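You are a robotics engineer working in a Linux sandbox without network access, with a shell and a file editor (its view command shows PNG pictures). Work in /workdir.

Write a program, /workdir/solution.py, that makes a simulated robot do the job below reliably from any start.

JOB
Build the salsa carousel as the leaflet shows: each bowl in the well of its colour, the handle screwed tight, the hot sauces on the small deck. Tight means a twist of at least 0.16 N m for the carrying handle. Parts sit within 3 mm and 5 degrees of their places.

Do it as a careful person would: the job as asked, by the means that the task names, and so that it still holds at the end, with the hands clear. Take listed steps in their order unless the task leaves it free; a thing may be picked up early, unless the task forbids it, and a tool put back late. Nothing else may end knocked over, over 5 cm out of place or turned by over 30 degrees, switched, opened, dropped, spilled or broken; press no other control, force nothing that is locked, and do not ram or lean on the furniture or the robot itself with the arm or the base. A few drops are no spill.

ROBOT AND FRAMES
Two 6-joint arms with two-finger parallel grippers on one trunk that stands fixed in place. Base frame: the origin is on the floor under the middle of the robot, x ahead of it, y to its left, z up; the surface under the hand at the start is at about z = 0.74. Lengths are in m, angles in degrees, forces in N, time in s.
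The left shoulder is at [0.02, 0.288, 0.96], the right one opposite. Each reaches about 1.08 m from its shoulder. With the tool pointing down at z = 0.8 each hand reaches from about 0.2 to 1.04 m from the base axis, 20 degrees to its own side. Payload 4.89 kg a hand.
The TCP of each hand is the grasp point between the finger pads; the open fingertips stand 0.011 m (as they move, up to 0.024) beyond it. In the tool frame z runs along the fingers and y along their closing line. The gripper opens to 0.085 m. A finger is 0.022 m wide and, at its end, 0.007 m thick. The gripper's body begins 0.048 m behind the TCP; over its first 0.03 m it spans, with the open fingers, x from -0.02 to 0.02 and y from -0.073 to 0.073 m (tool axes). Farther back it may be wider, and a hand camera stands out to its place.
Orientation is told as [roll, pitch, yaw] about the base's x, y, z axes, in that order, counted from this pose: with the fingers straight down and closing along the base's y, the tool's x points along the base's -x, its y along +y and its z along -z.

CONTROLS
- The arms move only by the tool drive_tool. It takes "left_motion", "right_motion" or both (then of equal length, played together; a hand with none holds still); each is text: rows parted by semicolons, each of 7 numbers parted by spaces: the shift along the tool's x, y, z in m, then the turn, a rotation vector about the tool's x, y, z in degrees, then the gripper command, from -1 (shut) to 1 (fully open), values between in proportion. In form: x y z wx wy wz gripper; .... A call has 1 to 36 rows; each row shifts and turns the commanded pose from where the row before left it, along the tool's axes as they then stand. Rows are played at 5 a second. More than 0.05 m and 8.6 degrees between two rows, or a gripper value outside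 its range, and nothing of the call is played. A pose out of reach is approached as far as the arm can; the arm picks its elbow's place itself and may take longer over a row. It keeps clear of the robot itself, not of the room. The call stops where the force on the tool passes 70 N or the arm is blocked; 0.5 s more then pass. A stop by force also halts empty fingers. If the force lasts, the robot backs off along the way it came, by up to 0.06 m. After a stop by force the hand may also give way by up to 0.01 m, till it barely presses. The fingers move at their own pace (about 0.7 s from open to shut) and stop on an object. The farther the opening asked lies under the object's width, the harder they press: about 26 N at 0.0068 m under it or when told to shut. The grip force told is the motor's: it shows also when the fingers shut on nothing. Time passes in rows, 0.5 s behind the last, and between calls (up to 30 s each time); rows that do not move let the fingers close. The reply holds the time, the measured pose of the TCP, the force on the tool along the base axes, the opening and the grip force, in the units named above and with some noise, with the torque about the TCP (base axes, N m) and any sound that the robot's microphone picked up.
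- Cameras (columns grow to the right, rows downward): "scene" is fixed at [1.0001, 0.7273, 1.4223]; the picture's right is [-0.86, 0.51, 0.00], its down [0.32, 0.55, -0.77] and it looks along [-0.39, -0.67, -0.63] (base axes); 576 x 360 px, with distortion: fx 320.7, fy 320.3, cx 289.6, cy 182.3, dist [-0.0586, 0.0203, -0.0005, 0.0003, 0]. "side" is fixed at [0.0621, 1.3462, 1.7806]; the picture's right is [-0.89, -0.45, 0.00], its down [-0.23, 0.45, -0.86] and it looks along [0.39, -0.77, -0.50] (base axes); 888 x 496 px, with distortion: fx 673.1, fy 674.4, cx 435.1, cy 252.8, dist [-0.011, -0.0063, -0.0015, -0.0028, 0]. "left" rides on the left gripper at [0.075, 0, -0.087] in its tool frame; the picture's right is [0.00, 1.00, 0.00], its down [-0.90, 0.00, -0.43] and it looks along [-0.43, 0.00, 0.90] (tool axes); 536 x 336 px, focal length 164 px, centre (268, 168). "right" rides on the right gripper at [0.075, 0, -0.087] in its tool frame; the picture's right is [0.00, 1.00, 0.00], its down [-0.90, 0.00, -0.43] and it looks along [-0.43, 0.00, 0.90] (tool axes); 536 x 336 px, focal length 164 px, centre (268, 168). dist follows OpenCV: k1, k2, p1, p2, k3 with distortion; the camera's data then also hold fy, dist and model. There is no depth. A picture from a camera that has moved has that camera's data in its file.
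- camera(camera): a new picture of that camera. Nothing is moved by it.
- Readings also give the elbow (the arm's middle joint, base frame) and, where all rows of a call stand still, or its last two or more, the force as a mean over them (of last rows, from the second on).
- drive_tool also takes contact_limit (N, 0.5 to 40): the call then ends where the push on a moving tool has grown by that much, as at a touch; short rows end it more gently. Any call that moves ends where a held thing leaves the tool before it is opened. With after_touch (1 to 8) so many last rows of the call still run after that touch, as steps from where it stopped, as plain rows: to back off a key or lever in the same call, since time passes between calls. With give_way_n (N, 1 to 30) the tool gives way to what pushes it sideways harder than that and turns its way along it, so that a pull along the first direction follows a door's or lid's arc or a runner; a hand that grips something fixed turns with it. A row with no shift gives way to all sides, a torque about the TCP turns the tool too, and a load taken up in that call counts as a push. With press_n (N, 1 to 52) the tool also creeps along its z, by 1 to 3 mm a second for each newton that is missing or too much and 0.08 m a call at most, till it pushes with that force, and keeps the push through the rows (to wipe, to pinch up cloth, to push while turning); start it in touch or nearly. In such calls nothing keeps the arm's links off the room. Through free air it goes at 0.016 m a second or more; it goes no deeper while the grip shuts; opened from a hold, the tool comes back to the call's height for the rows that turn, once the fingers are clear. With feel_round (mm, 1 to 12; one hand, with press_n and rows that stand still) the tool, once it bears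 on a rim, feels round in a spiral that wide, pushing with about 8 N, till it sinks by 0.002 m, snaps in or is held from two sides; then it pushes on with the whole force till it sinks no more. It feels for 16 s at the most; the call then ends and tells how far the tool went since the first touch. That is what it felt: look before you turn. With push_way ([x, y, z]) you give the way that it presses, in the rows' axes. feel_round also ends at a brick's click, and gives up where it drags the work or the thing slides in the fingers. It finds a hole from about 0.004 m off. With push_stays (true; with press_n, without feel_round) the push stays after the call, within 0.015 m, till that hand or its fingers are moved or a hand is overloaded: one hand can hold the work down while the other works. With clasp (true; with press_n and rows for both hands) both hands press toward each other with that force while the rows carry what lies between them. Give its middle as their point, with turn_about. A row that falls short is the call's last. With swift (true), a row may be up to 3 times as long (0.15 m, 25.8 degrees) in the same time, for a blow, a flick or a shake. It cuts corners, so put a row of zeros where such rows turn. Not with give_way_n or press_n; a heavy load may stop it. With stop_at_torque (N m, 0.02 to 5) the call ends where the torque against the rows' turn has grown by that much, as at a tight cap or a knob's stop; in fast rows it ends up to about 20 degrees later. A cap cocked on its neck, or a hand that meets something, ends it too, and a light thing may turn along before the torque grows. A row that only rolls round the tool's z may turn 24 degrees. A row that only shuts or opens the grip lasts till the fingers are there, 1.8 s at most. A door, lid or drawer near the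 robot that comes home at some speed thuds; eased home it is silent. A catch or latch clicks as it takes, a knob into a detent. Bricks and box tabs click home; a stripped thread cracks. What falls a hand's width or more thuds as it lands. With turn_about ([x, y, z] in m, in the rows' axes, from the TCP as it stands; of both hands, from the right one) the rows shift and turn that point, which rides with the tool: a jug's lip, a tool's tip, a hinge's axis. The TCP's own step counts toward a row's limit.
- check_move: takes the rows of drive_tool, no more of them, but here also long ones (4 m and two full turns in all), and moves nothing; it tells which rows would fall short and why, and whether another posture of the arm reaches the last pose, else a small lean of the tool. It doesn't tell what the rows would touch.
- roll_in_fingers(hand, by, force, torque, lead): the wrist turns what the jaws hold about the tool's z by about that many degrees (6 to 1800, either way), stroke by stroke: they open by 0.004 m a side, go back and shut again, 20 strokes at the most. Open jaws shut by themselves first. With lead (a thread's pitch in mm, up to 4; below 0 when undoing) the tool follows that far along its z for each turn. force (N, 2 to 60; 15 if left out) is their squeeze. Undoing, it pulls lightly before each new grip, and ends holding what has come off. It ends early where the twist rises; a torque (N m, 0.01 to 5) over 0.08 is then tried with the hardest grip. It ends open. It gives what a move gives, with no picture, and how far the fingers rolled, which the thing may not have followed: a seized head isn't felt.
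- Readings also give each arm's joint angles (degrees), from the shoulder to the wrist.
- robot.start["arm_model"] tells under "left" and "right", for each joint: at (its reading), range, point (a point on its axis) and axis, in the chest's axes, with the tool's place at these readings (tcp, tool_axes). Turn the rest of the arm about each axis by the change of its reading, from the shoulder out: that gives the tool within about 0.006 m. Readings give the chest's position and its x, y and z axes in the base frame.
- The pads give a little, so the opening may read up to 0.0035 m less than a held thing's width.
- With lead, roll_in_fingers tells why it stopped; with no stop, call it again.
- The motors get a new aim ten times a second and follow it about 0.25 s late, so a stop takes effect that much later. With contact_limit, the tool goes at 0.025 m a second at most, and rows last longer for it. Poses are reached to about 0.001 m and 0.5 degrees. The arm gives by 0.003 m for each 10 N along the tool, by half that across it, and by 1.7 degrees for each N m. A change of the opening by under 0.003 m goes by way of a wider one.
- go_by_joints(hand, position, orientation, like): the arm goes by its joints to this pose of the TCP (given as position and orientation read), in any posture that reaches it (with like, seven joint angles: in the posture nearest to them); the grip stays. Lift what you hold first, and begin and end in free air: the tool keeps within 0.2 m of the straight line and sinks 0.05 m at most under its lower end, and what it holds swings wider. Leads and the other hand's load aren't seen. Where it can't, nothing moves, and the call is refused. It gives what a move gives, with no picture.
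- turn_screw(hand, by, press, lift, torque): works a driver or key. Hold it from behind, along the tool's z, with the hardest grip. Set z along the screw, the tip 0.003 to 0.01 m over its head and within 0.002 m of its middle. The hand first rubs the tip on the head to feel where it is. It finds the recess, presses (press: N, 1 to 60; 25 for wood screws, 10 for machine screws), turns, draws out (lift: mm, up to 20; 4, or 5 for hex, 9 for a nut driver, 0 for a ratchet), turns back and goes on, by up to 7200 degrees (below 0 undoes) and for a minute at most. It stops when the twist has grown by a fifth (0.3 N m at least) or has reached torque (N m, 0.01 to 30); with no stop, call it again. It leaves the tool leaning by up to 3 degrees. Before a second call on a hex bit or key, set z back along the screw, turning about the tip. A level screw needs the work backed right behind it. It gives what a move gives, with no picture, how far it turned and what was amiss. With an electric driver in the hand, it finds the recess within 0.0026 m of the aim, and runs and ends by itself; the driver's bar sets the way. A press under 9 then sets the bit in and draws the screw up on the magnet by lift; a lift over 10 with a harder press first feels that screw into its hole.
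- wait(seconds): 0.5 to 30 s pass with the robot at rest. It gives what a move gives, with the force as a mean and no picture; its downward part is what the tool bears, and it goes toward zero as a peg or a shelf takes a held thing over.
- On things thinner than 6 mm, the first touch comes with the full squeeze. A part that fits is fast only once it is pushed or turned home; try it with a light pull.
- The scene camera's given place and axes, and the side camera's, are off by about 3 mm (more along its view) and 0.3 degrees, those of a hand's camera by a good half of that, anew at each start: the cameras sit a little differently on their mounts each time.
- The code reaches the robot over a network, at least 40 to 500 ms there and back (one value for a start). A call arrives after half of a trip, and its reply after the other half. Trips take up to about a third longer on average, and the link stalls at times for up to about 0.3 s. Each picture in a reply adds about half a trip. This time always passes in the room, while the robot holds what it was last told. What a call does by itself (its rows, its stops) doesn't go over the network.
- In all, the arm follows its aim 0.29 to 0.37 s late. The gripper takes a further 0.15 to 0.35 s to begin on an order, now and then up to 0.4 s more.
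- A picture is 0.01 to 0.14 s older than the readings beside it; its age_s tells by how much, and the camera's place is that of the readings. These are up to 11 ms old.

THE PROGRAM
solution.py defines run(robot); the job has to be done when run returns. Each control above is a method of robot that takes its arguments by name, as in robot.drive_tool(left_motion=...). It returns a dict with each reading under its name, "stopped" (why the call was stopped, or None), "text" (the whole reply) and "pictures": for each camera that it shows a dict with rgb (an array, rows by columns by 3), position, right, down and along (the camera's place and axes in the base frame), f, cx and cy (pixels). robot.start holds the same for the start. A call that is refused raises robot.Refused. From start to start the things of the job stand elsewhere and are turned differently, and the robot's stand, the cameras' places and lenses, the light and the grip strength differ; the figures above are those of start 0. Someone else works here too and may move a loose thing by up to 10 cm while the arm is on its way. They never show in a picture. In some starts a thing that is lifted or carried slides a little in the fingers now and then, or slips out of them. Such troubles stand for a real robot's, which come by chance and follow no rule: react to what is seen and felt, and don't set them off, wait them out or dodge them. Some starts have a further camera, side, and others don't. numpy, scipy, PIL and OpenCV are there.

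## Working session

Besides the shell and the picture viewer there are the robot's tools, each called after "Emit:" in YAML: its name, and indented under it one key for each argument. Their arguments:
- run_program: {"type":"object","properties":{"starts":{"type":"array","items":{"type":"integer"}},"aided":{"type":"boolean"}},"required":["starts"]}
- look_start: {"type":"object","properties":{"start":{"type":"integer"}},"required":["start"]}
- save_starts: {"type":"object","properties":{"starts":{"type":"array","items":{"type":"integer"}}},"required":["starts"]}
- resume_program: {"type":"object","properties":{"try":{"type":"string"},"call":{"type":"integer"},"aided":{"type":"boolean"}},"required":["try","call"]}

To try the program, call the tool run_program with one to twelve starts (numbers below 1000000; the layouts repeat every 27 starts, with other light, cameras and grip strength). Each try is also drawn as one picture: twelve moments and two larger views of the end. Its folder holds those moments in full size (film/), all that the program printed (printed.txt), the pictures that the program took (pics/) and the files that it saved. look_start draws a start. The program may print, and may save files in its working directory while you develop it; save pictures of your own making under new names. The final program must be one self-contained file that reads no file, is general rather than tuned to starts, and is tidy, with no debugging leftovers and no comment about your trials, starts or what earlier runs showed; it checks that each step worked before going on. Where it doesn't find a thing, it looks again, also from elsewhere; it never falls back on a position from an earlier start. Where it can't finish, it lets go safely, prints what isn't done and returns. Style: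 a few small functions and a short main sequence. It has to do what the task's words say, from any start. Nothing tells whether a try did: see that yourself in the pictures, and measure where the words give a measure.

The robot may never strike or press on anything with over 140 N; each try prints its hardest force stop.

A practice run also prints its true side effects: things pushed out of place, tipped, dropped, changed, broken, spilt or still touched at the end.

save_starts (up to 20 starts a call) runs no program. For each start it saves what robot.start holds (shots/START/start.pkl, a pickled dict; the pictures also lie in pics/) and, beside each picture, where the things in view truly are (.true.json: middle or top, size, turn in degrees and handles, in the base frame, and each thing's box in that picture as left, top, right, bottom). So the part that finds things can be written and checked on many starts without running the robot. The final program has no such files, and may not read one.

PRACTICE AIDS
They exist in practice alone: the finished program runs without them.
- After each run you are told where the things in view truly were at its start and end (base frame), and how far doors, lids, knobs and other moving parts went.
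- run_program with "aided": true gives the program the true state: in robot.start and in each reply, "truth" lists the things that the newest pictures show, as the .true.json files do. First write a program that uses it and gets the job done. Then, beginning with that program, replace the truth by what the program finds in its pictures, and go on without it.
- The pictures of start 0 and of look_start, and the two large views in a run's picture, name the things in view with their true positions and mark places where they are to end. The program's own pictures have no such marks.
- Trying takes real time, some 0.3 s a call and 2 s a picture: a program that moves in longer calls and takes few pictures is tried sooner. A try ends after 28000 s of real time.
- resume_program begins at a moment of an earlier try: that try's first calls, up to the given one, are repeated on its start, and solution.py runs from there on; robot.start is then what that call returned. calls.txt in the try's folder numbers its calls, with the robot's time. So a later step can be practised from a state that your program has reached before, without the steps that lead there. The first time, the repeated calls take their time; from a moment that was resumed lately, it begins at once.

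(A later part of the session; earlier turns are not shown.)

```bash
cd /workdir && ls runs/021_start1007 && cat runs/021_start1007/printed.txt | head -40 && wc -l src/*.py && cat src/60_plans.py
```

```text
calls.txt
film
film.png
pics
printed.txt
solution.py
Trying again: the left arm found no way out of the work.
Trying again: the left arm found no way out of the work.
Trying again: the left arm found no way out of the work.
Trying again: the left arm found no way out of the work.
Trying again: the left arm found no way out of the work.
Trying again: the left arm found no way out of the work.
Trying again: the left arm found no way out of the work.
Trying again: the left arm found no way out of the work.
Trying again: the left arm found no way out of the work.
Trying again: the left arm found no way out of the work.
Trying again: the left arm found no way out of the work.
Trying again: the left arm found no way out of the work.
Stopped, as all tries with the yellow bowl have failed. Not done: small deck, yellow bowl, green bowl, red bowl, hot sauce, hot sauce, hot sauce, carrying handle, spacer tube.
  304 src/10_shapes.py
   56 src/20_body.py
  214 src/30_views.py
  296 src/40_search.py
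  114 src/50_hands.py
  228 src/60_plans.py
   76 src/70_looks.py
  205 src/80_handling.py
  140 src/90_job.py
 1633 total
# ---------------------------------------------------------------- choosing poses and routes

GRIP_TILTS = (*range(-165, 16, 15), 25, 35, *range(45, 181, 15))
FINGER_ROOM = 0.016


def body(hand, poses, opening, load=None):
    """Middles and radii of the balls that fill the hand, its load and its arm, at each tool pose."""
    balls, links = hand_balls(opening), posture(hand.side, poses)[0]
    if load:
        balls = np.r_[balls, np.insert(shell(load)[::2], 3, 0, axis=1)]
    radii = np.r_[balls[:, 3], np.full(links.shape[1], LINK_RADIUS + 0.012)]
    return np.concatenate([outward(poses, balls[:, :3]), links], 1), radii


def clearance(scene, middles, radii, part, bulk_radius=0):
    """For each body: its least gap from the obstacles and the other parts, and that of its bulk from the table."""
    bulk = radii >= bulk_radius
    return np.minimum((scene.distance(middles, part) - radii).min(1),
                      (scene.floor_distance(middles[:, bulk]) - radii[bulk]).min(1))


def room(scene, hand, poses):
    """For tool poses: the least gap from the things and from the other arm."""
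    def coarse(sizes):
        return (sizes > 0.01) | (np.arange(len(sizes)) % 10 == 0)

    (middles, radii), other = body(hand, poses, max(hand.opening, hand.width), hand.load), hand.other.balls
    drops = (0, 0.05, 0.1, 0.15) if hand.other.held else (0,)  # it has yet to set its load down
    other, own = np.concatenate([other[coarse(other[:, 3])] - (0, 0, drop, 0) for drop in drops]), coarse(radii)
    apart = (cdist(middles[:, own].reshape(-1, 3), other[:, :3]) - other[:, 3]).min(1).reshape(-1, own.sum())
    return np.minimum(clearance(scene, middles, radii, hand.held), (apart - radii[own]).min(1) - 0.02)


def risk(gaps):
    return np.where(gaps > 1.4 * MM, 0.04 / np.clip(gaps, MM, 0.04), np.inf)


def hover(pose, opening, load=None, height=HOVER):
    """The pose, raised till the hand and its load are above that height."""
    balls = hand_balls(opening)
    lowest = (outward(pose, balls[:, :3])[..., 2] - balls[:, 3]).min(-1)
    if load:
        lowest = np.minimum(lowest, outward(pose, shell(load))[..., 2].min(-1))
    raised = pose.copy()
    raised[..., 2, 3] += np.maximum(height - lowest, 0)
    return raised


def clear_over(scene, hand, pose, place):
    """The pose, raised till the load is above its place's mouth, and then only as far as it needs for room."""
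    mouth = place.pose()[2, 3] + place.depth
    poses = np.linspace(hover(pose, OPEN, hand.load, mouth + 0.018), hover(pose, OPEN, hand.load), 8)
    return next(iter(poses[room(scene, hand, poses) > LEEWAY]), poses[-1])


def shaft_costs(scene, hand, poses, part, rise):
    """What it costs to come straight down on the part to these tool poses, and to leave the same way."""
    opening, costs = part.kind.grip[0] * MM + FINGER_ROOM, (lean(poses, -UP) / 35) ** 2
    costs += np.maximum(*(posture(hand.side, shifted(poses, UP * height))[1] for height in (0, rise)))
    gaps = np.where(np.isfinite(costs) & (lean(poses, -UP) < 80), 1.0, 0.0)
    for height in rise * np.array([0, 0.12, 0.3, 0.6, 1]):
        left = gaps > 0
        raised = body(hand, shifted(poses[left], UP * height), opening)
        gaps[left] = np.minimum(gaps[left], clearance(scene, *raised, part, 0.01))
    return costs + risk(gaps)


@lru_cache(None)
def grips(kind):
    """Tool poses in the part's frame, by tilt and by spin; the fingers close across the part's axis."""
    (width, low), poses = np.array(kind.grip) * MM, []
    for tilt in GRIP_TILTS:
        axes = turn("y", -tilt) @ FINGERS_DOWN
        corner = (fingertip(width) - 0.01) * abs(axes[2, 2]) + 0.011 * abs(axes[0, 2])
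        poses.append(spins(15) @ frame(UP * (low + corner) - 0.01 * axes[:, 2], axes))
    return np.array(poses)


def finger_lifts(scene, part, start, poses):
    """How far each grasp must be raised so that the hand clears the part and what it lies on."""
    def underneath(points):
        return np.min([scene.floor_distance(points), *(plate.distance(points) for plate in plates)], 0)

    width, lifts = part.kind.grip[0] * MM, np.full(len(poses), np.inf)
    wide, shut = hand_balls(width + FINGER_ROOM), hand_balls(width)
    plates = [other for other in scene.others(part) if other.built_in and other.distance(start[:3, 3]) < 0.03]
    for lift in np.linspace(0, min(part.kind.height / 2, 0.01), 6):
        left = np.flatnonzero(np.isinf(lifts) & (lean(poses, -UP) < 80))
        raised = shifted(poses[left], UP * lift)
        gaps = [(distance(outward(raised, balls[:, :3])) - balls[:, 3]).min(1) for distance, balls in
                ((underneath, wide), (underneath, shut), (Part(part.kind, start).distance, wide))]
        lifts[left[np.min(gaps, 0) > 1.4 * MM]] = lift
    return lifts


def rise_from(pose):
    return max(HOVER - pose[2, 3], 0.04)


def choose_grasps(scene, hands, part, start, place):
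    """Yields (hand, grip), the best first, that serve both to take the part from a pose and to set it in its place."""
    options, goal, turns, choices = grips(part.kind), place.pose(), 360 // place.spin_step, []
    picks = start @ options
    lifts = finger_lifts(scene, part, start, picks.reshape(-1, 4, 4)).reshape(options.shape[:2])
    usable = np.isfinite(lifts)
    picks[usable, 2, 3] += lifts[usable]
    for hand in hands:
        costs = 3 * lifts / min(part.kind.height / 2, 0.01) + 4 * length(start[:3, 3] - SHOULDERS[hand.side])
        costs += sum(6 * (angle_between(picks, pose) < 40) for pose in part.failed_grasps)
        costs[usable] += shaft_costs(scene, hand, picks[usable], part, rise_from(start))
        for tilt in (tilt for other, tilt in place.dead_ends if other is hand):
            costs[abs(lean(options) - tilt) < 20] = np.inf
        for tilt in np.flatnonzero(np.isfinite(costs).any(1)):
            placing = shaft_costs(scene, hand, goal @ options[tilt], part, rise_from(goal))
            costs[tilt] += np.tile(placing.reshape(turns, -1).min(0), turns)
        choices += [(costs[index], hand, picks[index]) for index in zip(*np.nonzero(np.isfinite(costs)))]
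    for _, hand, pick in sorted(choices, key=lambda choice: choice[0]):
        yield hand, np.linalg.inv(start) @ pick


def choose_spins(scene, hand, goal, spin_step):
    """The goal's spins, the best first, at which the hand can set down what it holds."""
    tools = goal @ spins(spin_step) @ np.linalg.inv(hand.hold)
    costs = shaft_costs(scene, hand, tools, hand.held, rise_from(goal)) + angle_between(tools, hand.pose) / 200
    return [spins(spin_step)[number] for number in np.argsort(costs) if np.isfinite(costs[number])]


def route_room(scene, hand, stations):
    """The least gap along a route; below 0 if it leads out of the arm's reach."""
    poses = path(*stations, step=0.02)
    reached = np.isfinite(posture(hand.side, poses)[1])
    return room(scene, hand, poses).min() if reached[reached.argmax():].all() else -1


def plain_routes(scene, hand, goal, _):
    """Yields lists of stations from the hand to the goal: straight, round about, or over the top."""
    start, near, home = coordinates(hand.pose), coordinates(goal, near=hand.pose), coordinates(parking(scene, hand))
    for end in (near, near - (0, 0, 0, 0, 0, np.sign(near[5] - start[5]) * 360)):
        yield start, end
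        yield start, np.r_[start[:3], end[3:]], end
        yield start, np.r_[end[:3], start[3:]], end
        for way in compass(np.arange(0, 360, 45)):
            yield start, end + (*0.11 * way, 0, 0, 0), end
        for height in min(start[2], end[2]) + np.array([0.04, 0.08, 0.14, 0.22]):
            over_start, over_end = (np.r_[at[:2], max(at[2], height), at[3:]] for at in (start, end))
            middle = (over_start + over_end) / 2
            yield start, over_start, over_end, end
            yield start, middle - (0.12, 0, 0, 0, 0, 0), end
            yield start, over_start, np.r_[home[:2], middle[2], 0, 0, middle[5]], over_end, end


def detours(scene, hand, goal, least_gap):
    """Yields a few routes that are found by growing a tree of random free moves."""
    start, end, spread = coordinates(hand.pose), coordinates(goal), np.array([0.25, 0.35, 0.17, 50, 50, 100])
    chance, branches, wanted = np.random.default_rng(0), [(start,)], 5
    for _ in range(600):
        wish = (start + end) / 2 + spread * (chance.uniform(-1, 1, 6) + (0, 0, 1, 0, 0, 0))
        branch = min(branches, key=lambda branch: length((wish - branch[-1]) / spread))
        station = (2 * branch[-1] + wish) / 3
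        if wanted and route_room(scene, hand, (branch[-1], station)) > least_gap:
            branches.append((*branch, station))
            if route_room(scene, hand, (station, end)) > least_gap:
                wanted -= 1
                yield *branch, station, end


def find_route(scene, hand, goal, routes):
    """Poses along the roomiest route that the arm can follow, or None; a load stays over the table."""
    (at_start, at_goal), options = room(scene, hand, np.array([hand.pose, goal])) - 0.004, []
    for stations in routes(scene, hand, goal, min(at_start, 0.015)):
        gap, poses = route_room(scene, hand, stations), path(*stations, step=0.025 if hand.held else 0.04)
        overhang = max(BRINK - scene.from_edge(poses[:, :3, 3]).min(), 0) if hand.held else 0
        if gap > min(at_start, 0.005):
            options.append((len(poses) + 2000 * (max(min(at_start, at_goal, LEEWAY) - gap, 0) + overhang), poses))
    options.sort(key=lambda option: option[0])
    return next((poses for _, poses in options[:5] if hand.can_follow(poses)), None)


def travel(scene, hand, goal, routes=plain_routes):
    """Takes the hand through free air to the goal; tells whether there was a way."""
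    poses = find_route(scene, hand, goal, routes)
    stopped = poses is not None and hand.drive(poses)
    if stopped:
        raise Trouble(f"the {hand.side} arm was stopped on its way: {stopped}")
    return poses is not None


def parking(scene, hand):
    return tool_pose(0.36, max(scene.table.pose[1, 3] + 0.31, -0.4) if hand.side == "right" else 0.45, 1.08)


def park(scene, hand):
    """Takes a hand out of the work unless it holds something; where the other arm is in its way, that goes first."""
    def parked(hand):
        goal = parking(scene, hand)
        return (hand.held or length((goal - hand.pose)[:3, 3]) < 0.02
                or any(travel(scene, hand, goal, routes) for routes in (plain_routes, detours)))

    if not (parked(hand) or parked(hand.other) and parked(hand)):
        raise Trouble(f"the {hand.side} arm found no way out of the work")


@lru_cache(None)
def viewpoints():
    """Tool poses whose camera has the origin in the middle of the picture's free part."""
    tips = [(0, 0)] + [tuple(compass(way)[:2] * angle) for angle in (20, 35, 50) for way in range(0, 360, 30)]
    return np.array([tool_pose(0, 0, 0, *tip, yaw) @ frame(-CAMERA_PLACE - UP * distance)
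                     for distance in (0.28, 0.33, 0.4) for tip in tips for yaw in range(-150, 151, 30)])


def eyes_of(poses):
    return outward(poses, CAMERA_PLACE[None])[:, 0]


def look_at(scene, hand, target, preference):
    """A picture of the target from the best reachable viewpoint, as a list; preference gives costs for tool poses."""
    poses = shifted(viewpoints(), target)
    costs = posture(hand.side, poses)[1] + preference(poses) + 12 * length(eyes_of(poses) - target)
    costs[hover(poses, OPEN)[:, 2, 3] > poses[:, 2, 3] + 0.005] = np.inf
    best = np.argsort(costs)[:300]
    poses, costs = poses[best], costs[best] + risk(room(scene, hand, poses[best]) - 0.01)
    for number in np.argsort(costs)[:18:3]:
        if np.isfinite(costs[number]) and travel(scene, hand, poses[number]):
            return [hand.picture()]
    return []
```

View /workdir/runs/021_start1007/film.png

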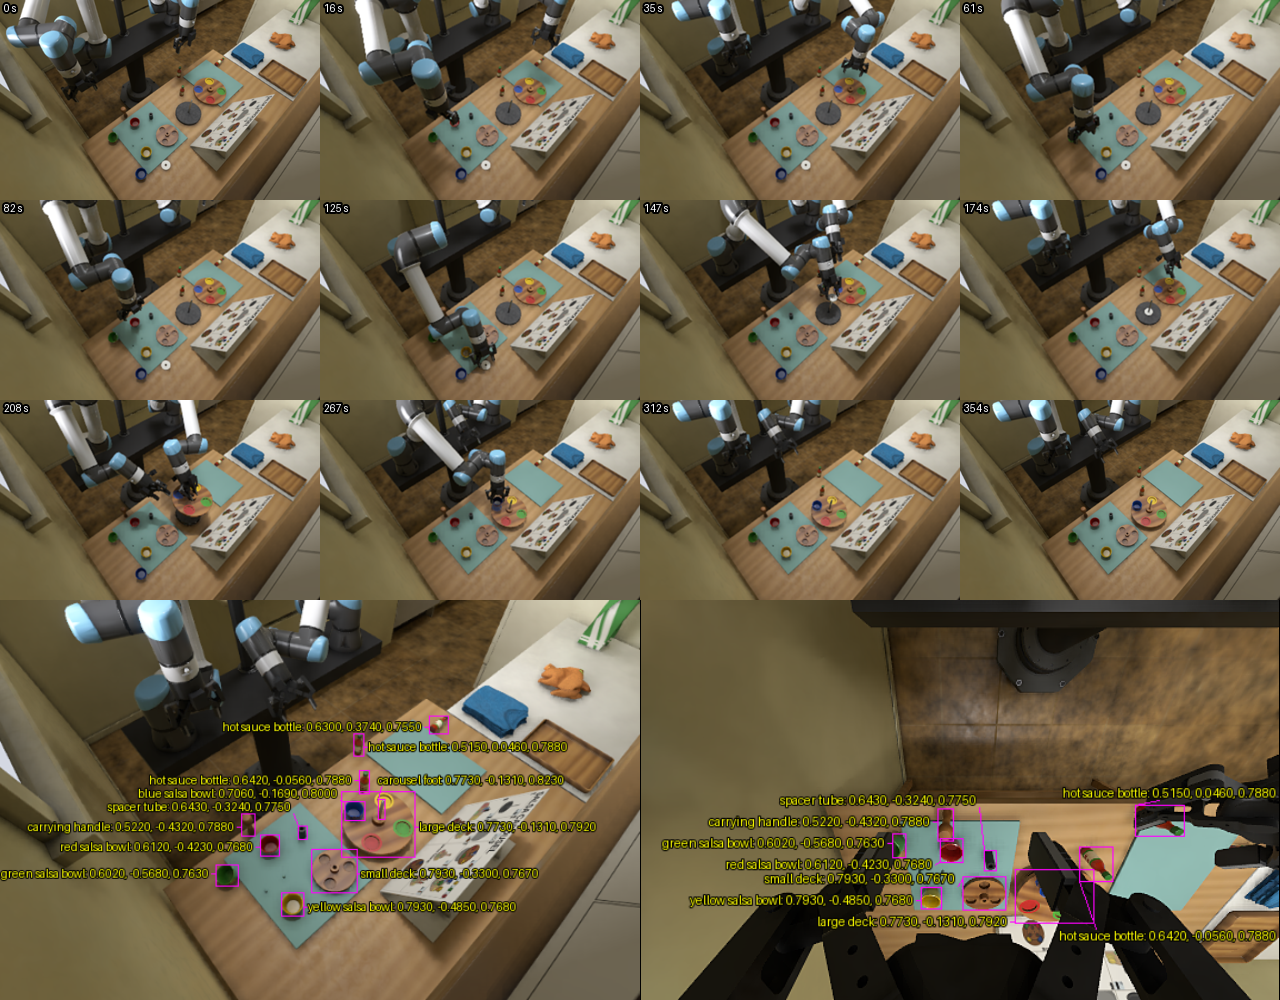

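```bash
cd /workdir && cut -c1-170 runs/021_start1007/calls.txt | awk 'NR>=95 && NR<=160'; cat src/20_body.py src/50_hands.py
```

```text
95 143.1 s drive_tool
96 143.1 s camera
97 143.5 s check_move
98 145.9 s drive_tool
99 145.9 s camera
100 146.0 s camera
101 146.3 s check_move
102 147.2 s drive_tool
103 148.6 s drive_tool
104 149.5 s drive_tool
105 150.4 s drive_tool
106 151.8 s drive_tool
107 153.9 s drive_tool
108 156.1 s drive_tool
109 158.2 s drive_tool
110 160.3 s drive_tool
111 161.9 s drive_tool
112 163.2 s drive_tool
113 165.0 s drive_tool
114 166.9 s drive_tool
115 167.0 s camera
116 167.1 s camera
117 167.9 s check_move
118 171.3 s drive_tool
119 171.5 s check_move
120 174.5 s drive_tool
121 174.5 s camera
122 180.4 s drive_tool
123 180.4 s camera
124 181.4 s drive_tool
125 183.6 s drive_tool
126 185.8 s drive_tool
127 188.2 s drive_tool
128 190.6 s drive_tool
129 191.1 s check_move
130 193.8 s drive_tool
131 194.2 s check_move
132 197.6 s drive_tool
133 197.6 s camera
134 198.0 s check_move
135 201.6 s drive_tool
136 201.6 s camera
137 201.7 s camera
138 202.0 s check_move
139 203.3 s drive_tool
140 204.7 s drive_tool
141 205.6 s drive_tool
142 206.5 s drive_tool
143 207.5 s drive_tool
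144 208.4 s drive_tool
145 209.3 s drive_tool
146 210.3 s drive_tool
147 211.6 s drive_tool
148 213.7 s drive_tool
149 215.9 s drive_tool
150 218.0 s drive_tool
151 220.1 s drive_tool
152 221.4 s drive_tool
153 222.7 s drive_tool
154 224.5 s drive_tool
155 226.2 s drive_tool
156 226.3 s camera
157 226.3 s camera
158 227.0 s check_move
159 231.5 s drive_tool
160 231.8 s check_move
# ---------------------------------------------------------------- the robot's body

SHOULDERS = {"left": np.array([0.06, 0.42, 0.96]), "right": np.array([0.06, -0.42, 0.96])}
LINK_RADIUS = 0.045
CAMERA_PLACE = np.array([0.075, 0, -0.087])


def fingertip(width):
    """How far the fingertips stand beyond the TCP at this opening."""
    return np.sqrt(0.05715 ** 2 - (width / 2 - 0.005) ** 2) - 0.0321


def beads(start, end, radius):
    """Balls (x, y, z, radius) that fill a rounded bar."""
    count = int(length(np.subtract(end, start)) / radius) + 2
    return np.c_[np.linspace(start, end, count), np.full(count, radius)]


@lru_cache(None)
def hand_balls(opening):
    """The gripper with its camera as balls in the tool frame."""
    half, tip = opening / 2 / MM, fingertip(opening) / MM
    knuckle = (55 + half / 5, -64 - half / 1.8)
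    links = [((half + 3.7, tip - 3.5), (half + 3.7, tip - 35), 3.9, (-7.5, 0, 7.5)),
             ((half + 7, tip - 22), (half + 8, tip - 45), 6.5, (-5, 5)),
             ((half + 8, tip - 43), (half + 25, tip - 51), 7, (-6, 6)),
             ((half + 8, tip - 45), (13, -77), 6.5, (-13, 0, 13)),
             ((half + 25, tip - 51), knuckle, 7, (-7, 7))]
    bars = [((x, side * a[0], a[1]), (x, side * b[0], b[1]), radius)
            for a, b, radius, across in links for x in across for side in (-1, 1)]
    bars += [((x, -14, -55), (x, 14, -55), 7) for x in (-12, 0, 12)]
    bars += [((0, -25, -78), (0, 25, -78), 22), ((0, 0, -103), (0, 0, -150), 38), ((-44, 0, -100), (-44, 0, -115), 16),
             ((40, 0, -125), (75, 0, -110), 14), ((82, -8, -101), (82, 8, -101), 19)]
    return np.concatenate([beads(*bar) for bar in bars]) * MM


def posture(side, poses):
    """For tool poses: the middles of the balls that fill the arm, and the strain, infinite where out of reach."""
    inner, along = 1 if side == "right" else -1, poses[..., :3, 2]
    shoulder, wrist = SHOULDERS[side], poses[..., :3, 3] - 0.242 * along
    out = wrist - shoulder
    slew = np.arctan2(out[..., 1], out[..., 0]) - inner * np.arcsin(np.minimum(0.127 / length(out[..., :2]), 1))
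    across = compass(np.degrees(slew) + 90)
    ahead, sideways = unit(np.cross(along, across)), abs((across * along).sum(-1))
    forearm_end = wrist - 0.1 * ahead - 0.127 * inner * across
    stretch, chord = length(forearm_end - shoulder), unit(forearm_end - shoulder)
    halfway = (stretch / 2 + 0.0135 / stretch)[..., None]
    elbow = shoulder + chord * halfway + np.cross(chord, across) * np.sqrt(np.maximum(0.425 ** 2 - halfway ** 2, 0))
    bars = [(wrist + 0.07 * along, wrist - 0.02 * along, 4), (wrist, wrist - 0.12 * ahead, 4),
            (wrist - 0.1 * ahead, forearm_end - 0.025 * inner * across, 5), (forearm_end, elbow, 9)]
    roll = np.degrees(np.arctan2((ahead * poses[..., :3, 1]).sum(-1), -(ahead * poses[..., :3, 0]).sum(-1)))
    loads = np.array([0.27 / stretch, (stretch / 0.805) ** 3, abs(roll) / 165, sideways / 0.9])
    strain = np.where(loads.max(0) < 1, 3 * (loads ** 6).sum(0), np.inf)
    return np.concatenate([np.linspace(a, b, count, axis=-2) for a, b, count in bars], -2), strain


# ---------------------------------------------------------------- moving a hand

class Hand:
    def __init__(self, robot, side, readings):
        self.robot, self.side, self.readings = robot, side, readings
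        self.camera, self.other, self.opening = Camera(), None, OPEN
        self.held, self.hold = None, None

    def read(self, name):
        return np.array(self.readings[f"{self.side}_{name}"])

    @property
    def width(self):
        return float(self.read("width"))

    @property
    def pose(self):
        return frame(self.read("position"), turn("xyz", self.read("orientation")) @ FINGERS_DOWN)

    @property
    def balls(self):
        own, arm = hand_balls(self.width), posture(self.side, self.pose)[0]
        return np.r_[np.c_[outward(self.pose, own[:, :3]), own[:, 3]], np.insert(arm, 3, LINK_RADIUS, axis=1)]

    @property
    def load(self):
        """The held part, posed in the tool frame."""
        return self.held and Part(self.held.kind, self.hold)

    def picture(self):
        picture = self.robot.camera(camera=self.side)["pictures"][self.side]
        return View(picture, self.camera, np.r_[self.balls, self.other.balls])

    def rows(self, poses):
        steps = np.linalg.inv([self.pose, *poses[:-1]]) @ poses
        rows = np.c_[steps[:, :3, 3], Rotation.from_matrix(steps[:, :3, :3]).as_rotvec(degrees=True)]
        text = "; ".join(" ".join(f"{value:.5f}" for value in (*row, 2 * self.opening / OPEN - 1)) for row in rows)
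        return {f"{self.side}_motion": text}

    def command(self, control, **arguments):
        """Calls one of the robot's controls; tells why it stopped early, if it did."""
        try:
            self.readings.update(getattr(self.robot, control)(**arguments))
        except self.robot.Refused as refusal:
            raise Trouble(f"the robot refused a move: {refusal}") from refusal
        for hand in (self, self.other):
            hand.follow_load()
        return self.readings["stopped"]

    def follow_load(self):
        part = self.held
        if part:
            part.pose = self.pose @ self.hold
            if self.width < 1.5 * MM or self.read("grip_force") < 5:
                self.held, part.found = None, False
                raise Trouble(f"the {part.kind.name} slipped out of the fingers")

    def drive(self, poses, **options):
        for first in range(0, len(poses), 36):
            chunk = np.array(poses[first:first + 36])
            stopped = self.command("drive_tool", **self.rows(chunk), **options)
            if stopped or "press_n" not in options and length((self.pose - chunk[-1])[:3, 3]) > 0.02:
                return stopped or "the arm fell short"
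        return None

    def can_follow(self, poses):
        every = len(poses) // 36 + 1
        try:
            reply = self.robot.check_move(**self.rows(poses[::-every][::-1]))
        except self.robot.Refused:
            return False
        return "fall short" not in reply["text"]

    def go_straight(self, goal, step=0.01, **options):
        return self.drive(path(coordinates(self.pose), coordinates(goal, near=self.pose), step=step), **options)

    def feel_to(self, goal, limit=4):
        """Moves slowly; tells whether a touch ended the move."""
        return bool(self.go_straight(goal, 0.005, contact_limit=limit))

    def settle(self, goal, within=0.5 * MM):
        for _ in range(6):
            miss = (goal - self.pose)[:3, 3]
            if length(miss * (1, 1, 0.3)) < within and angle_between(goal, self.pose) < 0.8:
                return
            self.go_straight(shifted(goal, -0.2 * miss), 0.005)

    def set_opening(self, opening):
        self.opening = min(opening, OPEN)
        self.drive([self.pose])


def coordinates(pose, near=None):
    """A tool pose as position, swing from the vertical and yaw; the yaw lies within half a turn of near's."""
    tip = swing(-UP, pose[:3, 2])
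    yaw, about = bearing(tip.inv().apply(-pose[:3, 0])), 0 if near is None else coordinates(near)[5]
    return np.r_[pose[:3, 3], tip.as_rotvec(degrees=True)[:2], about + (yaw - about + 180) % 360 - 180]


def tool_pose(x, y, z, about_x=0, about_y=0, yaw=0):
    tip = Rotation.from_rotvec((about_x, about_y, 0), degrees=True).as_matrix()
    return frame((x, y, z), tip @ turn("z", yaw) @ FINGERS_DOWN)


def path(*stations, step):
    """Tool poses, a row apart, through stations given as coordinates."""
    poses = []
    for start, end in zip(stations, stations[1:]):
        way = end - start
        count = int(max(length(way[:3]) / step, (length(way[3:5]) + abs(way[5])) / min(400 * step, 8))) + 1
        poses += [tool_pose(*station) for station in np.linspace(start, end, count + 1)[1:]]
    return np.array(poses)
```

```bash
cd /workdir && cat src/70_looks.py src/80_handling.py src/90_job.py; cat build.sh; cat dev/log.py
```

```text
# ---------------------------------------------------------------- looking round

def first_look(hands):
    """Pictures from high above the furniture, whose place isn't known yet."""
    views = [hand.picture() for hand in hands]
    for hand in hands:
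        beside = hand.pose[1, 3] + (0.16 if hand.side == "left" else 0.06)
        for yaw in (70, 0, -70):
            if hand.go_straight(tool_pose(0.7, beside, 1.07, yaw=yaw), 0.04):
                raise Trouble(f"the {hand.side} arm was stopped on its way")
            views.append(hand.picture())
    return views


def sweep(scene, hands, yaws=(-60, 0, 60)):
    """Pictures of the whole table, each free hand taking its own side."""
    views, yaws = [], itertools.cycle(yaws)
    for hand in (hand for hand in hands if not hand.held):
        park(scene, hand.other)
        for column, across in enumerate((0.68, 0.88, 1.08) if hand.side == "left" else (0.12, 0.3, 0.5)):
            for deep in (0.06, 0.2, 0.34, 0.5)[::(-1) ** column]:
                wish = tool_pose(0, 0, 0, yaw=next(yaws))
                target = outward(scene.table.pose, (deep, across, 0))
                if scene.distance(target[None], *scene.parts)[0] > 0:
                    views += look_at(scene, hand, target, lambda poses: angle_between(poses, wish) / 15)
    return views


def survey(scene, hands):
    views = first_look(hands)
    scene.map_furniture(Mosaic(views))
    views += sweep(scene, hands)
    calibrate([hand.camera for hand in hands], views, scene.table)
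    mosaic = Mosaic(views)
    scene.map_furniture(mosaic)
    scene.search(mosaic)
    locate(scene, hands, *scene.parts)


def inspect(scene, hand, points, count):
    """Pictures of the points from different sides, past the other arm and its load."""
    target, views, arm = points.mean(0), [], hand.other.balls

    def covered(eye):
        return (behind_balls(points, eye, arm) | hidden(points, eye, filter(None, [hand.other.held]))).mean()

    def preference(poses):
        eyes, which = np.unique(eyes_of(poses).round(3), axis=0, return_inverse=True)
        costs = np.array([25 * covered(eye) for eye in eyes])[which.ravel()]
        costs += sum(np.maximum(8 - lean(poses, unit(target - view.eye)) / 6, 0) for view in views)
        costs += 60 * np.maximum((target[1] - poses[:, 1, 3]) * np.sign(SHOULDERS[hand.side][1]), 0)
        return costs + abs(lean(poses, -UP) - 40) / 25 + angle_between(poses, hand.pose) / 80

    for _ in range(count):
        views += look_at(scene, hand, target, preference)
    return views


def nearest_free(hands, point):
    return min((hand for hand in hands if not hand.held), key=lambda hand: length(point - SHOULDERS[hand.side]))


def locate(scene, hands, *needed):
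    """Looks for missing parts where they were last seen, then for those that are needed all over the table."""
    for part in scene.parts:
        if not part.found and part.pose is not None:
            hand = nearest_free(hands, part.base)
            park(scene, hand.other)
            views = inspect(scene, hand, part.base * (1, 1, 0) + circle(0.1, TABLE + 0.05)[0], 4)
            scene.confirm(views, part.base)
            scene.search(Mosaic(views), thorough=True)
    for yaws in ((-60, 0, 60), (100, 30, -30, -100)):
        if not all(part.found for part in needed):
            scene.search(Mosaic(sweep(scene, hands, yaws)), thorough=True)


# ---------------------------------------------------------------- handling a part

def approach(scene, part, grasps):
    """Brings the open fingers round the part, looking at it twice on the way; gives the hand."""
    opening = part.kind.grip[0] * MM + FINGER_ROOM
    for hand, grip in itertools.islice(grasps, 8):
        park(scene, hand.other)
        if travel(scene, hand, hover(shifted(part.pose @ grip, UP * 0.05), opening)):
            break
    else:
        raise NoWay(f"no way was found to take the {part.kind.name}")
    planned, known, hand.opening = part.middle, scene.others(), opening
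    for height in (0.035, 0):
        views = [hand.picture()]
        scene.confirm(views, planned, part)
        scene.measure(part, views)
        if scene.others() != known or length(part.middle - planned) > 0.006:
            raise Trouble(f"the {part.kind.name} or a thing near it isn't where it was")
        grasp = part.pose @ grip
        if not height:
            hand.settle(shifted(grasp, UP * 0.035), MM)
        if hand.feel_to(shifted(grasp, UP * height)) and (hand.pose - grasp)[2, 3] > 0.003:
            part.give_up(grasp)
            raise Trouble(f"the hand met something on its way to the {part.kind.name}")
    return hand


def pick_up(scene, hands, part, place):
    """Takes the part with a grip that also suits its place; gives the hand that holds it."""
    if lean(part.pose) > 60 and not any(choose_grasps(scene, hands, part, part.pose, place)):
        part.swap_ends()
    hand = approach(scene, part, choose_grasps(scene, hands, part, part.pose, place))
    opening = hand.opening
    hand.set_opening(0)
    if abs(hand.width - part.kind.grip[0] * MM) > 0.005:
        hand.set_opening(opening)
        part.give_up(hand.pose)
        raise Trouble(f"the fingers missed the {part.kind.name}")
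    hand.held, hand.hold, part.built_in = part, np.linalg.inv(hand.pose) @ part.pose, False
    aside = scene.sidestep(part)
    if aside.any():
        hand.feel_to(shifted(hand.pose, UP * 0.012))
        hand.feel_to(shifted(hand.pose, aside), 8)
    hand.go_straight(shifted(hand.pose, UP * 0.02), 0.005)
    leave_brink(scene, hand)
    hand.go_straight(clear_over(scene, hand, hand.pose, place), 0.02)
    return hand


def leave_brink(scene, hand):
    """Carries the load low over the table away from its edge, as far as there is room."""
    start, wanted = coordinates(hand.pose), BRINK - scene.from_edge(hand.held.middle)
    for depth, lift, slant in itertools.product(np.arange(wanted, 0.02, -0.03), (0, 0.035), (0, 0.5, -0.5, 1, -1)):
        steps = (0, 0, 0), (0, 0, lift), (depth, slant * depth, lift), (depth, slant * depth, rise_from(hand.held.pose))
        stations = [start + (*step, 0, 0, 0) for step in steps]
        poses = path(*stations[:3], step=0.012)
        if route_room(scene, hand, stations) > 0.005 and hand.can_follow(poses):
            hand.drive(poses)
            return


def rise(hand):
    hand.go_straight(hover(hand.pose, hand.width, hand.load), 0.02)


def let_go(hand):
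    hand.held = None
    hand.set_opening(hand.width + FINGER_ROOM)
    hand.go_straight(shifted(hand.pose, UP * 0.045))
    rise(hand)
    hand.opening = OPEN


def measure_load(scene, hand, views):
    """Finds how the held part lies in the fingers by now."""
    part, others = hand.held, scene.others(hand.held)
    fitted, score = best_fit([part], views, others)
    if score < 0.55:
        slides = [hand.pose @ frame((0, 0, 0.01), turn("y", angle)) @ frame((0, 0, -0.01)) @ hand.hold
                  for angle in (0, -20, 20)]
        guesses = [Part(part.kind, shifted(pose, -UP * sag)) for pose in slides for sag in (0, 0.008, 0.018, 0.03)]
        fitted, score = best_fit(guesses, views, others)
    if score < 0.4:
        raise Trouble(f"the {part.kind.name} can't be made out in the fingers")
    part.pose, hand.hold = fitted.pose, np.linalg.inv(hand.pose) @ fitted.pose


def insert(scene, hand, goal, depth):
    """Lowers the held part along its guide, feeling round where it sticks; tells whether it got home."""
    home, near_enough = goal @ np.linalg.inv(hand.hold), 1.7 * MM + hand.held.kind.radius / 40

    def height():
        return (hand.pose - home)[2, 3]

    aside, entry = scene.sidestep(Part(hand.held.kind, goal)), shifted(home, UP * (depth + 0.005))
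    above = shifted(home, aside + UP * max(height(), depth + 0.01))
    if not hand.can_follow(np.array([above, entry, home])):
        park(scene, hand.other)
    hand.go_straight(above)
    if aside.any() and hand.feel_to(shifted(entry, aside)) or hand.feel_to(entry):
        return False
    hand.settle(shifted(home, UP * (depth + 0.004)))
    for _ in range(3):
        start = np.inf
        while start - height() > 0.002:
            start, on_guide = height(), height() < depth - 0.004
            aim = max(start - (0.03 if on_guide else 0.01), -0.002)
            hand.feel_to(shifted(home, UP * aim), 7 if on_guide and aim > 0 else 4)
            if aim < 0 and height() < near_enough:
                return True
        hand.drive([hand.pose] * 2, press_n=8, feel_round=3, push_way=(-hand.pose[2, :3]).tolist())
        home = shifted(hand.pose, -UP * height())
    return height() < near_enough


def in_the_way(scene, part, goal):
    return [other for other in scene.others(part) if not other.built_in
            and length((shell(other) - goal[:3, 3])[:, :2]).min() < part.kind.radius + 0.01]


def bring_over(scene, hand, place):
    """Carries the held part over its place; gives the spin at which it is to be set down."""
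    part, goal = hand.held, place.pose()
    in_the_open = shifted(goal, scene.sidestep(Part(part.kind, goal)))
    park(scene, hand.other)
    for other in in_the_way(scene, part, goal):
        raise NoWay(f"the {other.kind.name} is in the way of the {part.kind.name}")
    for spin in choose_spins(scene, hand, goal, place.spin_step)[:8]:
        if travel(scene, hand, clear_over(scene, hand, in_the_open @ spin @ np.linalg.inv(hand.hold), place)):
            return spin
    place.dead_ends += (hand, lean(hand.hold)),
    raise NoWay(f"no way was found to set the {part.kind.name} down")


def set_down(scene, hand, place):
    """Brings the held part over its place, has the other hand's camera check both, and puts it there."""
    part = hand.held
    for _ in range(4):
        spin = bring_over(scene, hand, place)
        planned, before, known = place.pose(), part.pose, scene.others()
        views = inspect(scene, hand.other, sketch(part, Part(part.kind, planned)), 2) + [hand.picture()]
        measure_load(scene, hand, views)
        scene.measure_carousel(views)
        scene.confirm(views, planned[:3, 3], part)
        if scene.others() != known:
            locate(scene, (hand, hand.other))
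            if not set(known) <= set(scene.others()):
                raise Trouble(f"a thing near the place of the {part.kind.name} isn't where it was")
            continue
        if length((place.pose() - planned)[:3, 3]) > 0.008 or angle_between(before, part.pose) > 10:
            continue
        if insert(scene, hand, place.pose() @ spin, place.depth):
            let_go(hand)
            return check_seat(scene, hand, part, place, spin)
        rise(hand)
    raise Trouble(f"the {part.kind.name} did not go into its place")


def check_seat(scene, hand, part, place, spin):
    """Measures a part that was just set down; if it seems to sit badly, again with more pictures."""
    views = [hand.picture(), hand.other.picture()]
    for more in (0, 3):
        part.pose = place.pose() @ spin
        views += inspect(scene, hand, sketch(part), more)
        scene.measure_carousel(views)
        part.found = scene.measure(part, views)
        if place.holds(part):
            return
        park(scene, hand.other)


def move(scene, hands, part, place):
    holder = next((hand for hand in hands if hand.held is part), None)
    set_down(scene, holder or pick_up(scene, hands, part, place), place)


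def set_aside(scene, hands, part, onward=None):
    """Puts the part on a free spot, upright if it can; given a place onward, so that it can be taken there next."""
    kind = part.kind
    for tip, spin in [(0, 0), *((tip, spin) for tip in kind.leans if 60 < tip < 120 for spin in (180, 130, 230))]:
        for spot in scene.free_spots(part, kind.bound if tip else kind.radius):
            pose = shifted(resting_pose(kind, tip, spin), spot)
            with contextlib.suppress(NoWay):
                if not onward or any(choose_grasps(scene, hands, part, pose, onward)):
                    return move(scene, hands, part, Place(pose.copy))
    raise NoWay(f"no way was found to set the {kind.name} aside")


def recover(scene, hands):
    """Leaves both hands empty and above the table, having put down what they held."""
    for hand in hands:
        with contextlib.suppress(Trouble):
            if not (hand.held or hand.opening):
                let_go(hand)
            rise(hand)
            if hand.held:
                set_aside(scene, hands, hand.held)
        with contextlib.suppress(Trouble):
            if hand.held:
                hand.feel_to(shifted(hand.pose, UP * (TABLE - shell(hand.held)[:, 2].min())))
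                hand.held.found = False
                let_go(hand)
            hand.set_opening(OPEN)


# ---------------------------------------------------------------- the job

HANDLE_LOOSE, HANDLE_TIGHT = 162.5 * MM, 155 * MM  # its height on the rod
CAROUSEL_TOPS = np.array([(0, 0, 0.304), (0.022, 0.037, 0.24), (0.022, -0.037, 0.24)])  # over handle and far sauces
TWIST, PITCH = 0.3, 1.25  # N m, with a margin over what counts as tight; mm


def attempts(scene, hands, work, part, *details):
    """Repeats the work on a part, looking again and clearing the hands in between, till it reports success."""
    for _ in range(12):
        try:
            needed = part, scene.top_plate or part
            locate(scene, hands, *needed)
            for missing in set(needed) - set(scene.others()):
                raise Impossible(f"the {missing.kind.name} is nowhere to be seen")
            if work(scene, hands, part, *details):
                part.built_in = True
                return
        except Trouble as trouble:
            print(f"Trying again: {trouble}.")
            recover(scene, hands)
    raise Impossible(f"all tries with the {part.kind.name} have failed")


def bring(scene, hands, part, place):
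    """Tells whether the part sits in its place; if not, takes it there or does the next thing toward that."""
    goal = place.pose()
    if place.holds(part):
        part.pose = frame(goal[:3, 3], part.pose[:3, :3])
        return True
    for other in in_the_way(scene, part, goal):
        set_aside(scene, hands, other)
    try:
        move(scene, hands, part, place)
    except NoWay:
        make_way(scene, hands, part, place)
    return False


def make_way(scene, hands, part, place):
    """Puts the part where a better grip can be had, or else takes a thing away that may hinder."""
    ends = np.array([part.middle, place.pose()[:3, 3]])
    gaps = {other: other.distance(ends).min() for other in scene.others(part) if not other.built_in}
    crowd = sorted((other for other in gaps if gaps[other] < 0.12), key=gaps.get)
    crowd.insert(0 if lean(part.pose) > 120 else len(crowd), part)
    for thing, onward in [(part, place), *((thing, None) for thing in crowd)]:
        with contextlib.suppress(NoWay):
            return set_aside(scene, hands, thing, onward)
        recover(scene, hands)
    place.dead_ends = ()
    raise Trouble(f"no way was found to take the {part.kind.name} to its place")


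def make_reachable(scene, hands, foot):
    """Tells whether the foot stands level where the carousel's top can be worked from above; if not, moves it."""
    def reached(spot):
        tops = np.array([tool_pose(*top) for top in spot + CAROUSEL_TOPS])
        return np.isfinite([posture(hand.side, tops)[1] for hand in hands]).any(0).all()

    if lean(foot.pose) < 1 and reached(foot.base + (0.003, 0, 0)):
        return True
    for spot in sorted(scene.ground(FOOT.radius + 0.006), key=lambda spot: length(spot - foot.base)):
        if reached(spot + (0.015, 0, 0)):
            return bring(scene, hands, foot, Place(frame(spot).copy))
    raise Impossible("there is no level ground for the foot within reach")


def screw_on(scene, hands, handle, place):
    """Sets the handle on the rod and turns it; tells whether it resists the twist and is seen screwed down."""
    if not place.holds(handle, sunk=0.012):
        return bring(scene, hands, handle, place)
    grasps = choose_grasps(scene, hands, handle, handle.pose, place)
    hand = approach(scene, handle, ((hand, grip) for hand, grip in grasps if lean(grip, -UP) < 1))
    hand.settle(tool_pose(*handle.base[:2], hand.pose[2, 3], yaw=coordinates(hand.pose)[5]))
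    roll = partial(hand.command, "roll_in_fingers", hand=hand.side, by=1200, force=15, torque=TWIST, lead=PITCH)
    resisted = "torque asked for" in next(filter(None, (roll() for _ in range(4))), "")
    let_go(hand)
    tight = scene.on_rod(HANDLE_TIGHT)
    handle.pose = tight.pose()
    handle.found = scene.measure(handle, inspect(scene, hand, sketch(handle), 2))
    return resisted and tight.holds(handle)


def look_over(scene, hands, _):
    """Measures what stands in the wells from all round; the bowls tell how far the large deck has turned."""
    shown, views, deck = [scene.small_deck, *scene.bowls.values(), *scene.bottles], [], scene.large_deck
    for hand in hands:
        park(scene, hand.other)
        views += inspect(scene, hand, sketch(*shown), 3)
    for part in shown:
        scene.measure(part, views, may_tip=not part.kind.wells)
    locate(scene, hands)
    turns = [bearing(inward(deck.pose, part.base) @ turn("z", deck.kind.wells[colour]))
             for colour, part in scene.bowls.items()]
    deck.pose = deck.pose @ frame(axes=turn("z", np.median(turns)))
    return True


def share_out(scene):
    """Pairs the hot sauces with the small deck's wells from left to right; the farthest well comes first."""
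    wells = sorted(map(scene.small_deck.well, SMALL_DECK.wells), key=lambda well: well.pose()[1, 3])
    pairs = zip(sorted(scene.bottles, key=lambda part: part.base[1] if part.found else 0), wells)
    return sorted(pairs, key=lambda pair: -pair[1].pose()[0, 3])


def build(scene, hands):
    """The leaflet's steps in their order; what stands in the wells is checked again at the end."""
    step = partial(attempts, scene, hands)
    step(make_reachable, scene.foot)
    step(bring, scene.ring, scene.on_rod(24 * MM))
    step(bring, scene.large_deck, scene.on_rod(34 * MM))
    bowls = [(part, scene.large_deck.well(colour)) for colour, part in scene.bowls.items()]
    for part, well in bowls:
        step(bring, part, well)
    step(bring, scene.spacer, scene.on_rod(70 * MM))
    step(bring, scene.small_deck, scene.on_rod(120 * MM, spin=30, spin_step=120))  # a well toward the robot
    step(screw_on, scene.handle, scene.on_rod(HANDLE_LOOSE))
    sauces = share_out(scene)
    for part, well in sauces:
        step(bring, part, well)
    step(look_over, scene.small_deck)
    for part, well in bowls + sauces:
        step(bring, part, well)


def run(robot):
    readings, scene = dict(robot.start), Scene()
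    left, right = hands = Hand(robot, "left", readings), Hand(robot, "right", readings)
    left.other, right.other = right, left
    try:
        survey(scene, hands)
        build(scene, hands)
        print("The carousel is built.")
    except (Trouble, Impossible) as reason:
        left_over = [part.kind.name for part in scene.parts if not (part.built_in and part.found)]
        print(f"Stopped, as {reason}. Not done: {', '.join(left_over) or 'the last check'}.")
        recover(scene, hands)
    for hand in hands if scene.table else ():
        with contextlib.suppress(Trouble):
            park(scene, hand)
#!/bin/bash
# ./build.sh            -> solution.py (final form) and dev/sol.py
# ./build.sh extra.py   -> solution.py with dev/extra.py appended (practice logging)
cd /workdir
cat src/*.py | sed -e :a -e '/^\n*$/{$d;N;ba' -e '}' > dev/sol.py
if [ "$1" != "none" ]; then cp dev/sol.py solution.py; for f in "$@"; do cat dev/$f >> solution.py; done; fi


# ================= practice logging (not part of the final program)
import pickle, time, traceback, builtins
np.set_printoptions(suppress=True, precision=1, linewidth=200)
_LOG = open('log.txt', 'w'); _SHOTS = []; _STATE = {}; _T0 = time.time()
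def log(*a): builtins.print('%4d %5.0f' % (_STATE.get('n', 0), _STATE.get('clock', 0)), *a, file=_LOG, flush=True)
def print(*a): builtins.print(*a); log('PRINT', *a)
class _Spy:
    def __init__(s, robot): s._r = robot; s.start = robot.start; s.Refused = robot.Refused; _STATE['read'] = dict(robot.start)
    def __getattr__(s, name):
        def call(**k):
            _STATE['n'] = _STATE.get('n', 0) + 1
            try: r = getattr(s._r, name)(**k)
            except s.Refused as e: log('REFUSED', name, str(e)[:300]); raise
            if name == 'camera':
                p = dict(r['pictures'][k['camera']]); p['cam'] = k['camera']; p['truth'] = r.get('truth'); p['n'] = _STATE['n']
                p['read'] = {a: b for a, b in _STATE['read'].items() if a.startswith(('left_', 'right_'))}
                p['rgb'] = cv2.imencode('.png', np.asarray(p['rgb'], np.uint8))[1]
                sc = _STATE.get('scene'); p['parts'] = sc and [(q.pose, q.found, q.built_in) for q in sc.parts]
                p['mounts'] = {h.side: (h.camera.mount, h.camera.table_colour) for h in _STATE.get('hands', ())}
                p['furniture'] = sc and sc.table and [[(b.pose, b.size) for b in g] for g in ([sc.table], sc.boards, sc.obstacles)]
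                _SHOTS.append(p); log('  picture', len(_SHOTS) - 1, k['camera'])
                for t in r.get('truth') or []:
                    old = _STATE.setdefault('was', {}).setdefault(t['name'], [])
                    if not any(length(np.subtract(t['centre'], c)) < 0.006 for c in old):
                        if 'shirt' not in t['name'] and len(old) >= (3 if 'bottle' in t['name'] else 1): log('  TRUE new place', t['name'], t['centre'], 'tilt', t['tilt'])
                        old.append(t['centre'])
                if r.get('truth'): _STATE['truth'] = [t for q in _SHOTS[-3:] for t in q['truth'] or []]
            elif name == 'check_move':
                if 'short' in r['text'] or not _STATE.get('cm'): log('  check', {a: b for a, b in r.items() if a not in ('truth',)}); _STATE['cm'] = 1
            else:
                _STATE['read'].update(r); _STATE['clock'] = r['clock']; h = k.get('hand') or ('left' if 'left_motion' in k else 'right')
                rows = np.array([[float(v) for v in x.split()] for x in k.get(h + '_motion', '0 0 0 0 0 0 0').split(';')])
                extra = {a: b for a, b in r.items() if a not in ('stopped', 'text', 'clock', 'truth', 'pictures', 'chest position', 'chest axes') and not a.startswith(('left_', 'right_')) and 'joints allow' not in a}
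                log(' ', h[0], name[:5], '%dx %.0fmm' % (len(rows), np.linalg.norm(rows[:, :3], axis=1).sum() * 1000), {a: b for a, b in k.items() if 'motion' not in a} or '', np.array(r[h + '_position']) * 1000, np.array(r[h + '_orientation']),
                    'F', np.array(r[h + '_ft_force']), 'Tz', r[h + '_ft_torque'][2], 'w', r[h + '_width'], r[h + '_grip_force'], r['stopped'] or '', extra or '')
            return r
        return call
def _trace(name):
    f = globals()[name]
    def g(*a, **k):
        log(name.upper(), *[x.kind.name if isinstance(x, Part) else x.side for x in a if isinstance(x, (Part, Hand))])
        return f(*a, **k)
    globals()[name] = g
for _n in ('sweep', 'pick_up', 'set_down', 'set_aside', 'insert', 'screw_on', 'look_over', 'approach', 'locate', 'recover', 'draw_foot_near', 'inspect', 'turn_over', 'detours', 'check_seat'):
    if _n in globals(): _trace(_n)
def _err(p):
    names = {'foot': 'carousel foot', 'hot sauce': 'hot sauce bottle'}
    T = [t for t in _STATE.get('truth', []) if t['name'].replace('salsa ', '') == names.get(p.kind.name, p.kind.name)]
    if not T: return ''
    t = min(T[::-1], key=lambda t: round(length(p.middle - t['centre']), 2)); return 'TRUE err %s tilt %s' % ((p.middle - t['centre']) * 1000, t['tilt'])
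def _show(p): return '%-15s' % p.kind.name + (' %s lean %.1f %s' % (p.base * 1000, lean(p.pose), _err(p)) if p.found else ' LOST')
_init, _hinit, _search, _best = Scene.__init__, Hand.__init__, Scene.search, best_fit
def _i(s): _init(s); _STATE['scene'] = s
def _hi(s, *a): _hinit(s, *a); _STATE.setdefault('hands', []).append(s)
def _s(s, *a, **k):
    lost = [p for p in s.parts if not p.found]; _STATE['quiet'] = 1; _search(s, *a, **k); _STATE['quiet'] = 0
    for p in lost: log('  search', _show(p))
def best_fit(guesses, views, *a, **k):
    q, score = _best(guesses, views, *a, **k)
    if not _STATE.get('quiet'): log('    fit', _show(replace(q, found=True)), 'moved', (q.base - guesses[0].base) * 1000, 'sup %.2f' % score, len(views), 'views')
    return q, score
Scene.__init__, Hand.__init__, Scene.search = _i, _hi, _s
_run = run
def run(robot):
    try: _STATE['out'] = _run(_Spy(robot)); globals().get('_after', lambda r: 0)(_Spy(robot))
    except Exception: print(traceback.format_exc()[-1200:])
    finally:
        pickle.dump(_SHOTS, open('shots.pkl', 'wb')); print('END calls', _STATE['n'], 'pics', len(_SHOTS), 'real %.0f cpu %.0f MB %d' % (time.time() - _T0, time.process_time(), __import__('resource').getrusage(0).ru_maxrss >> 10))
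```

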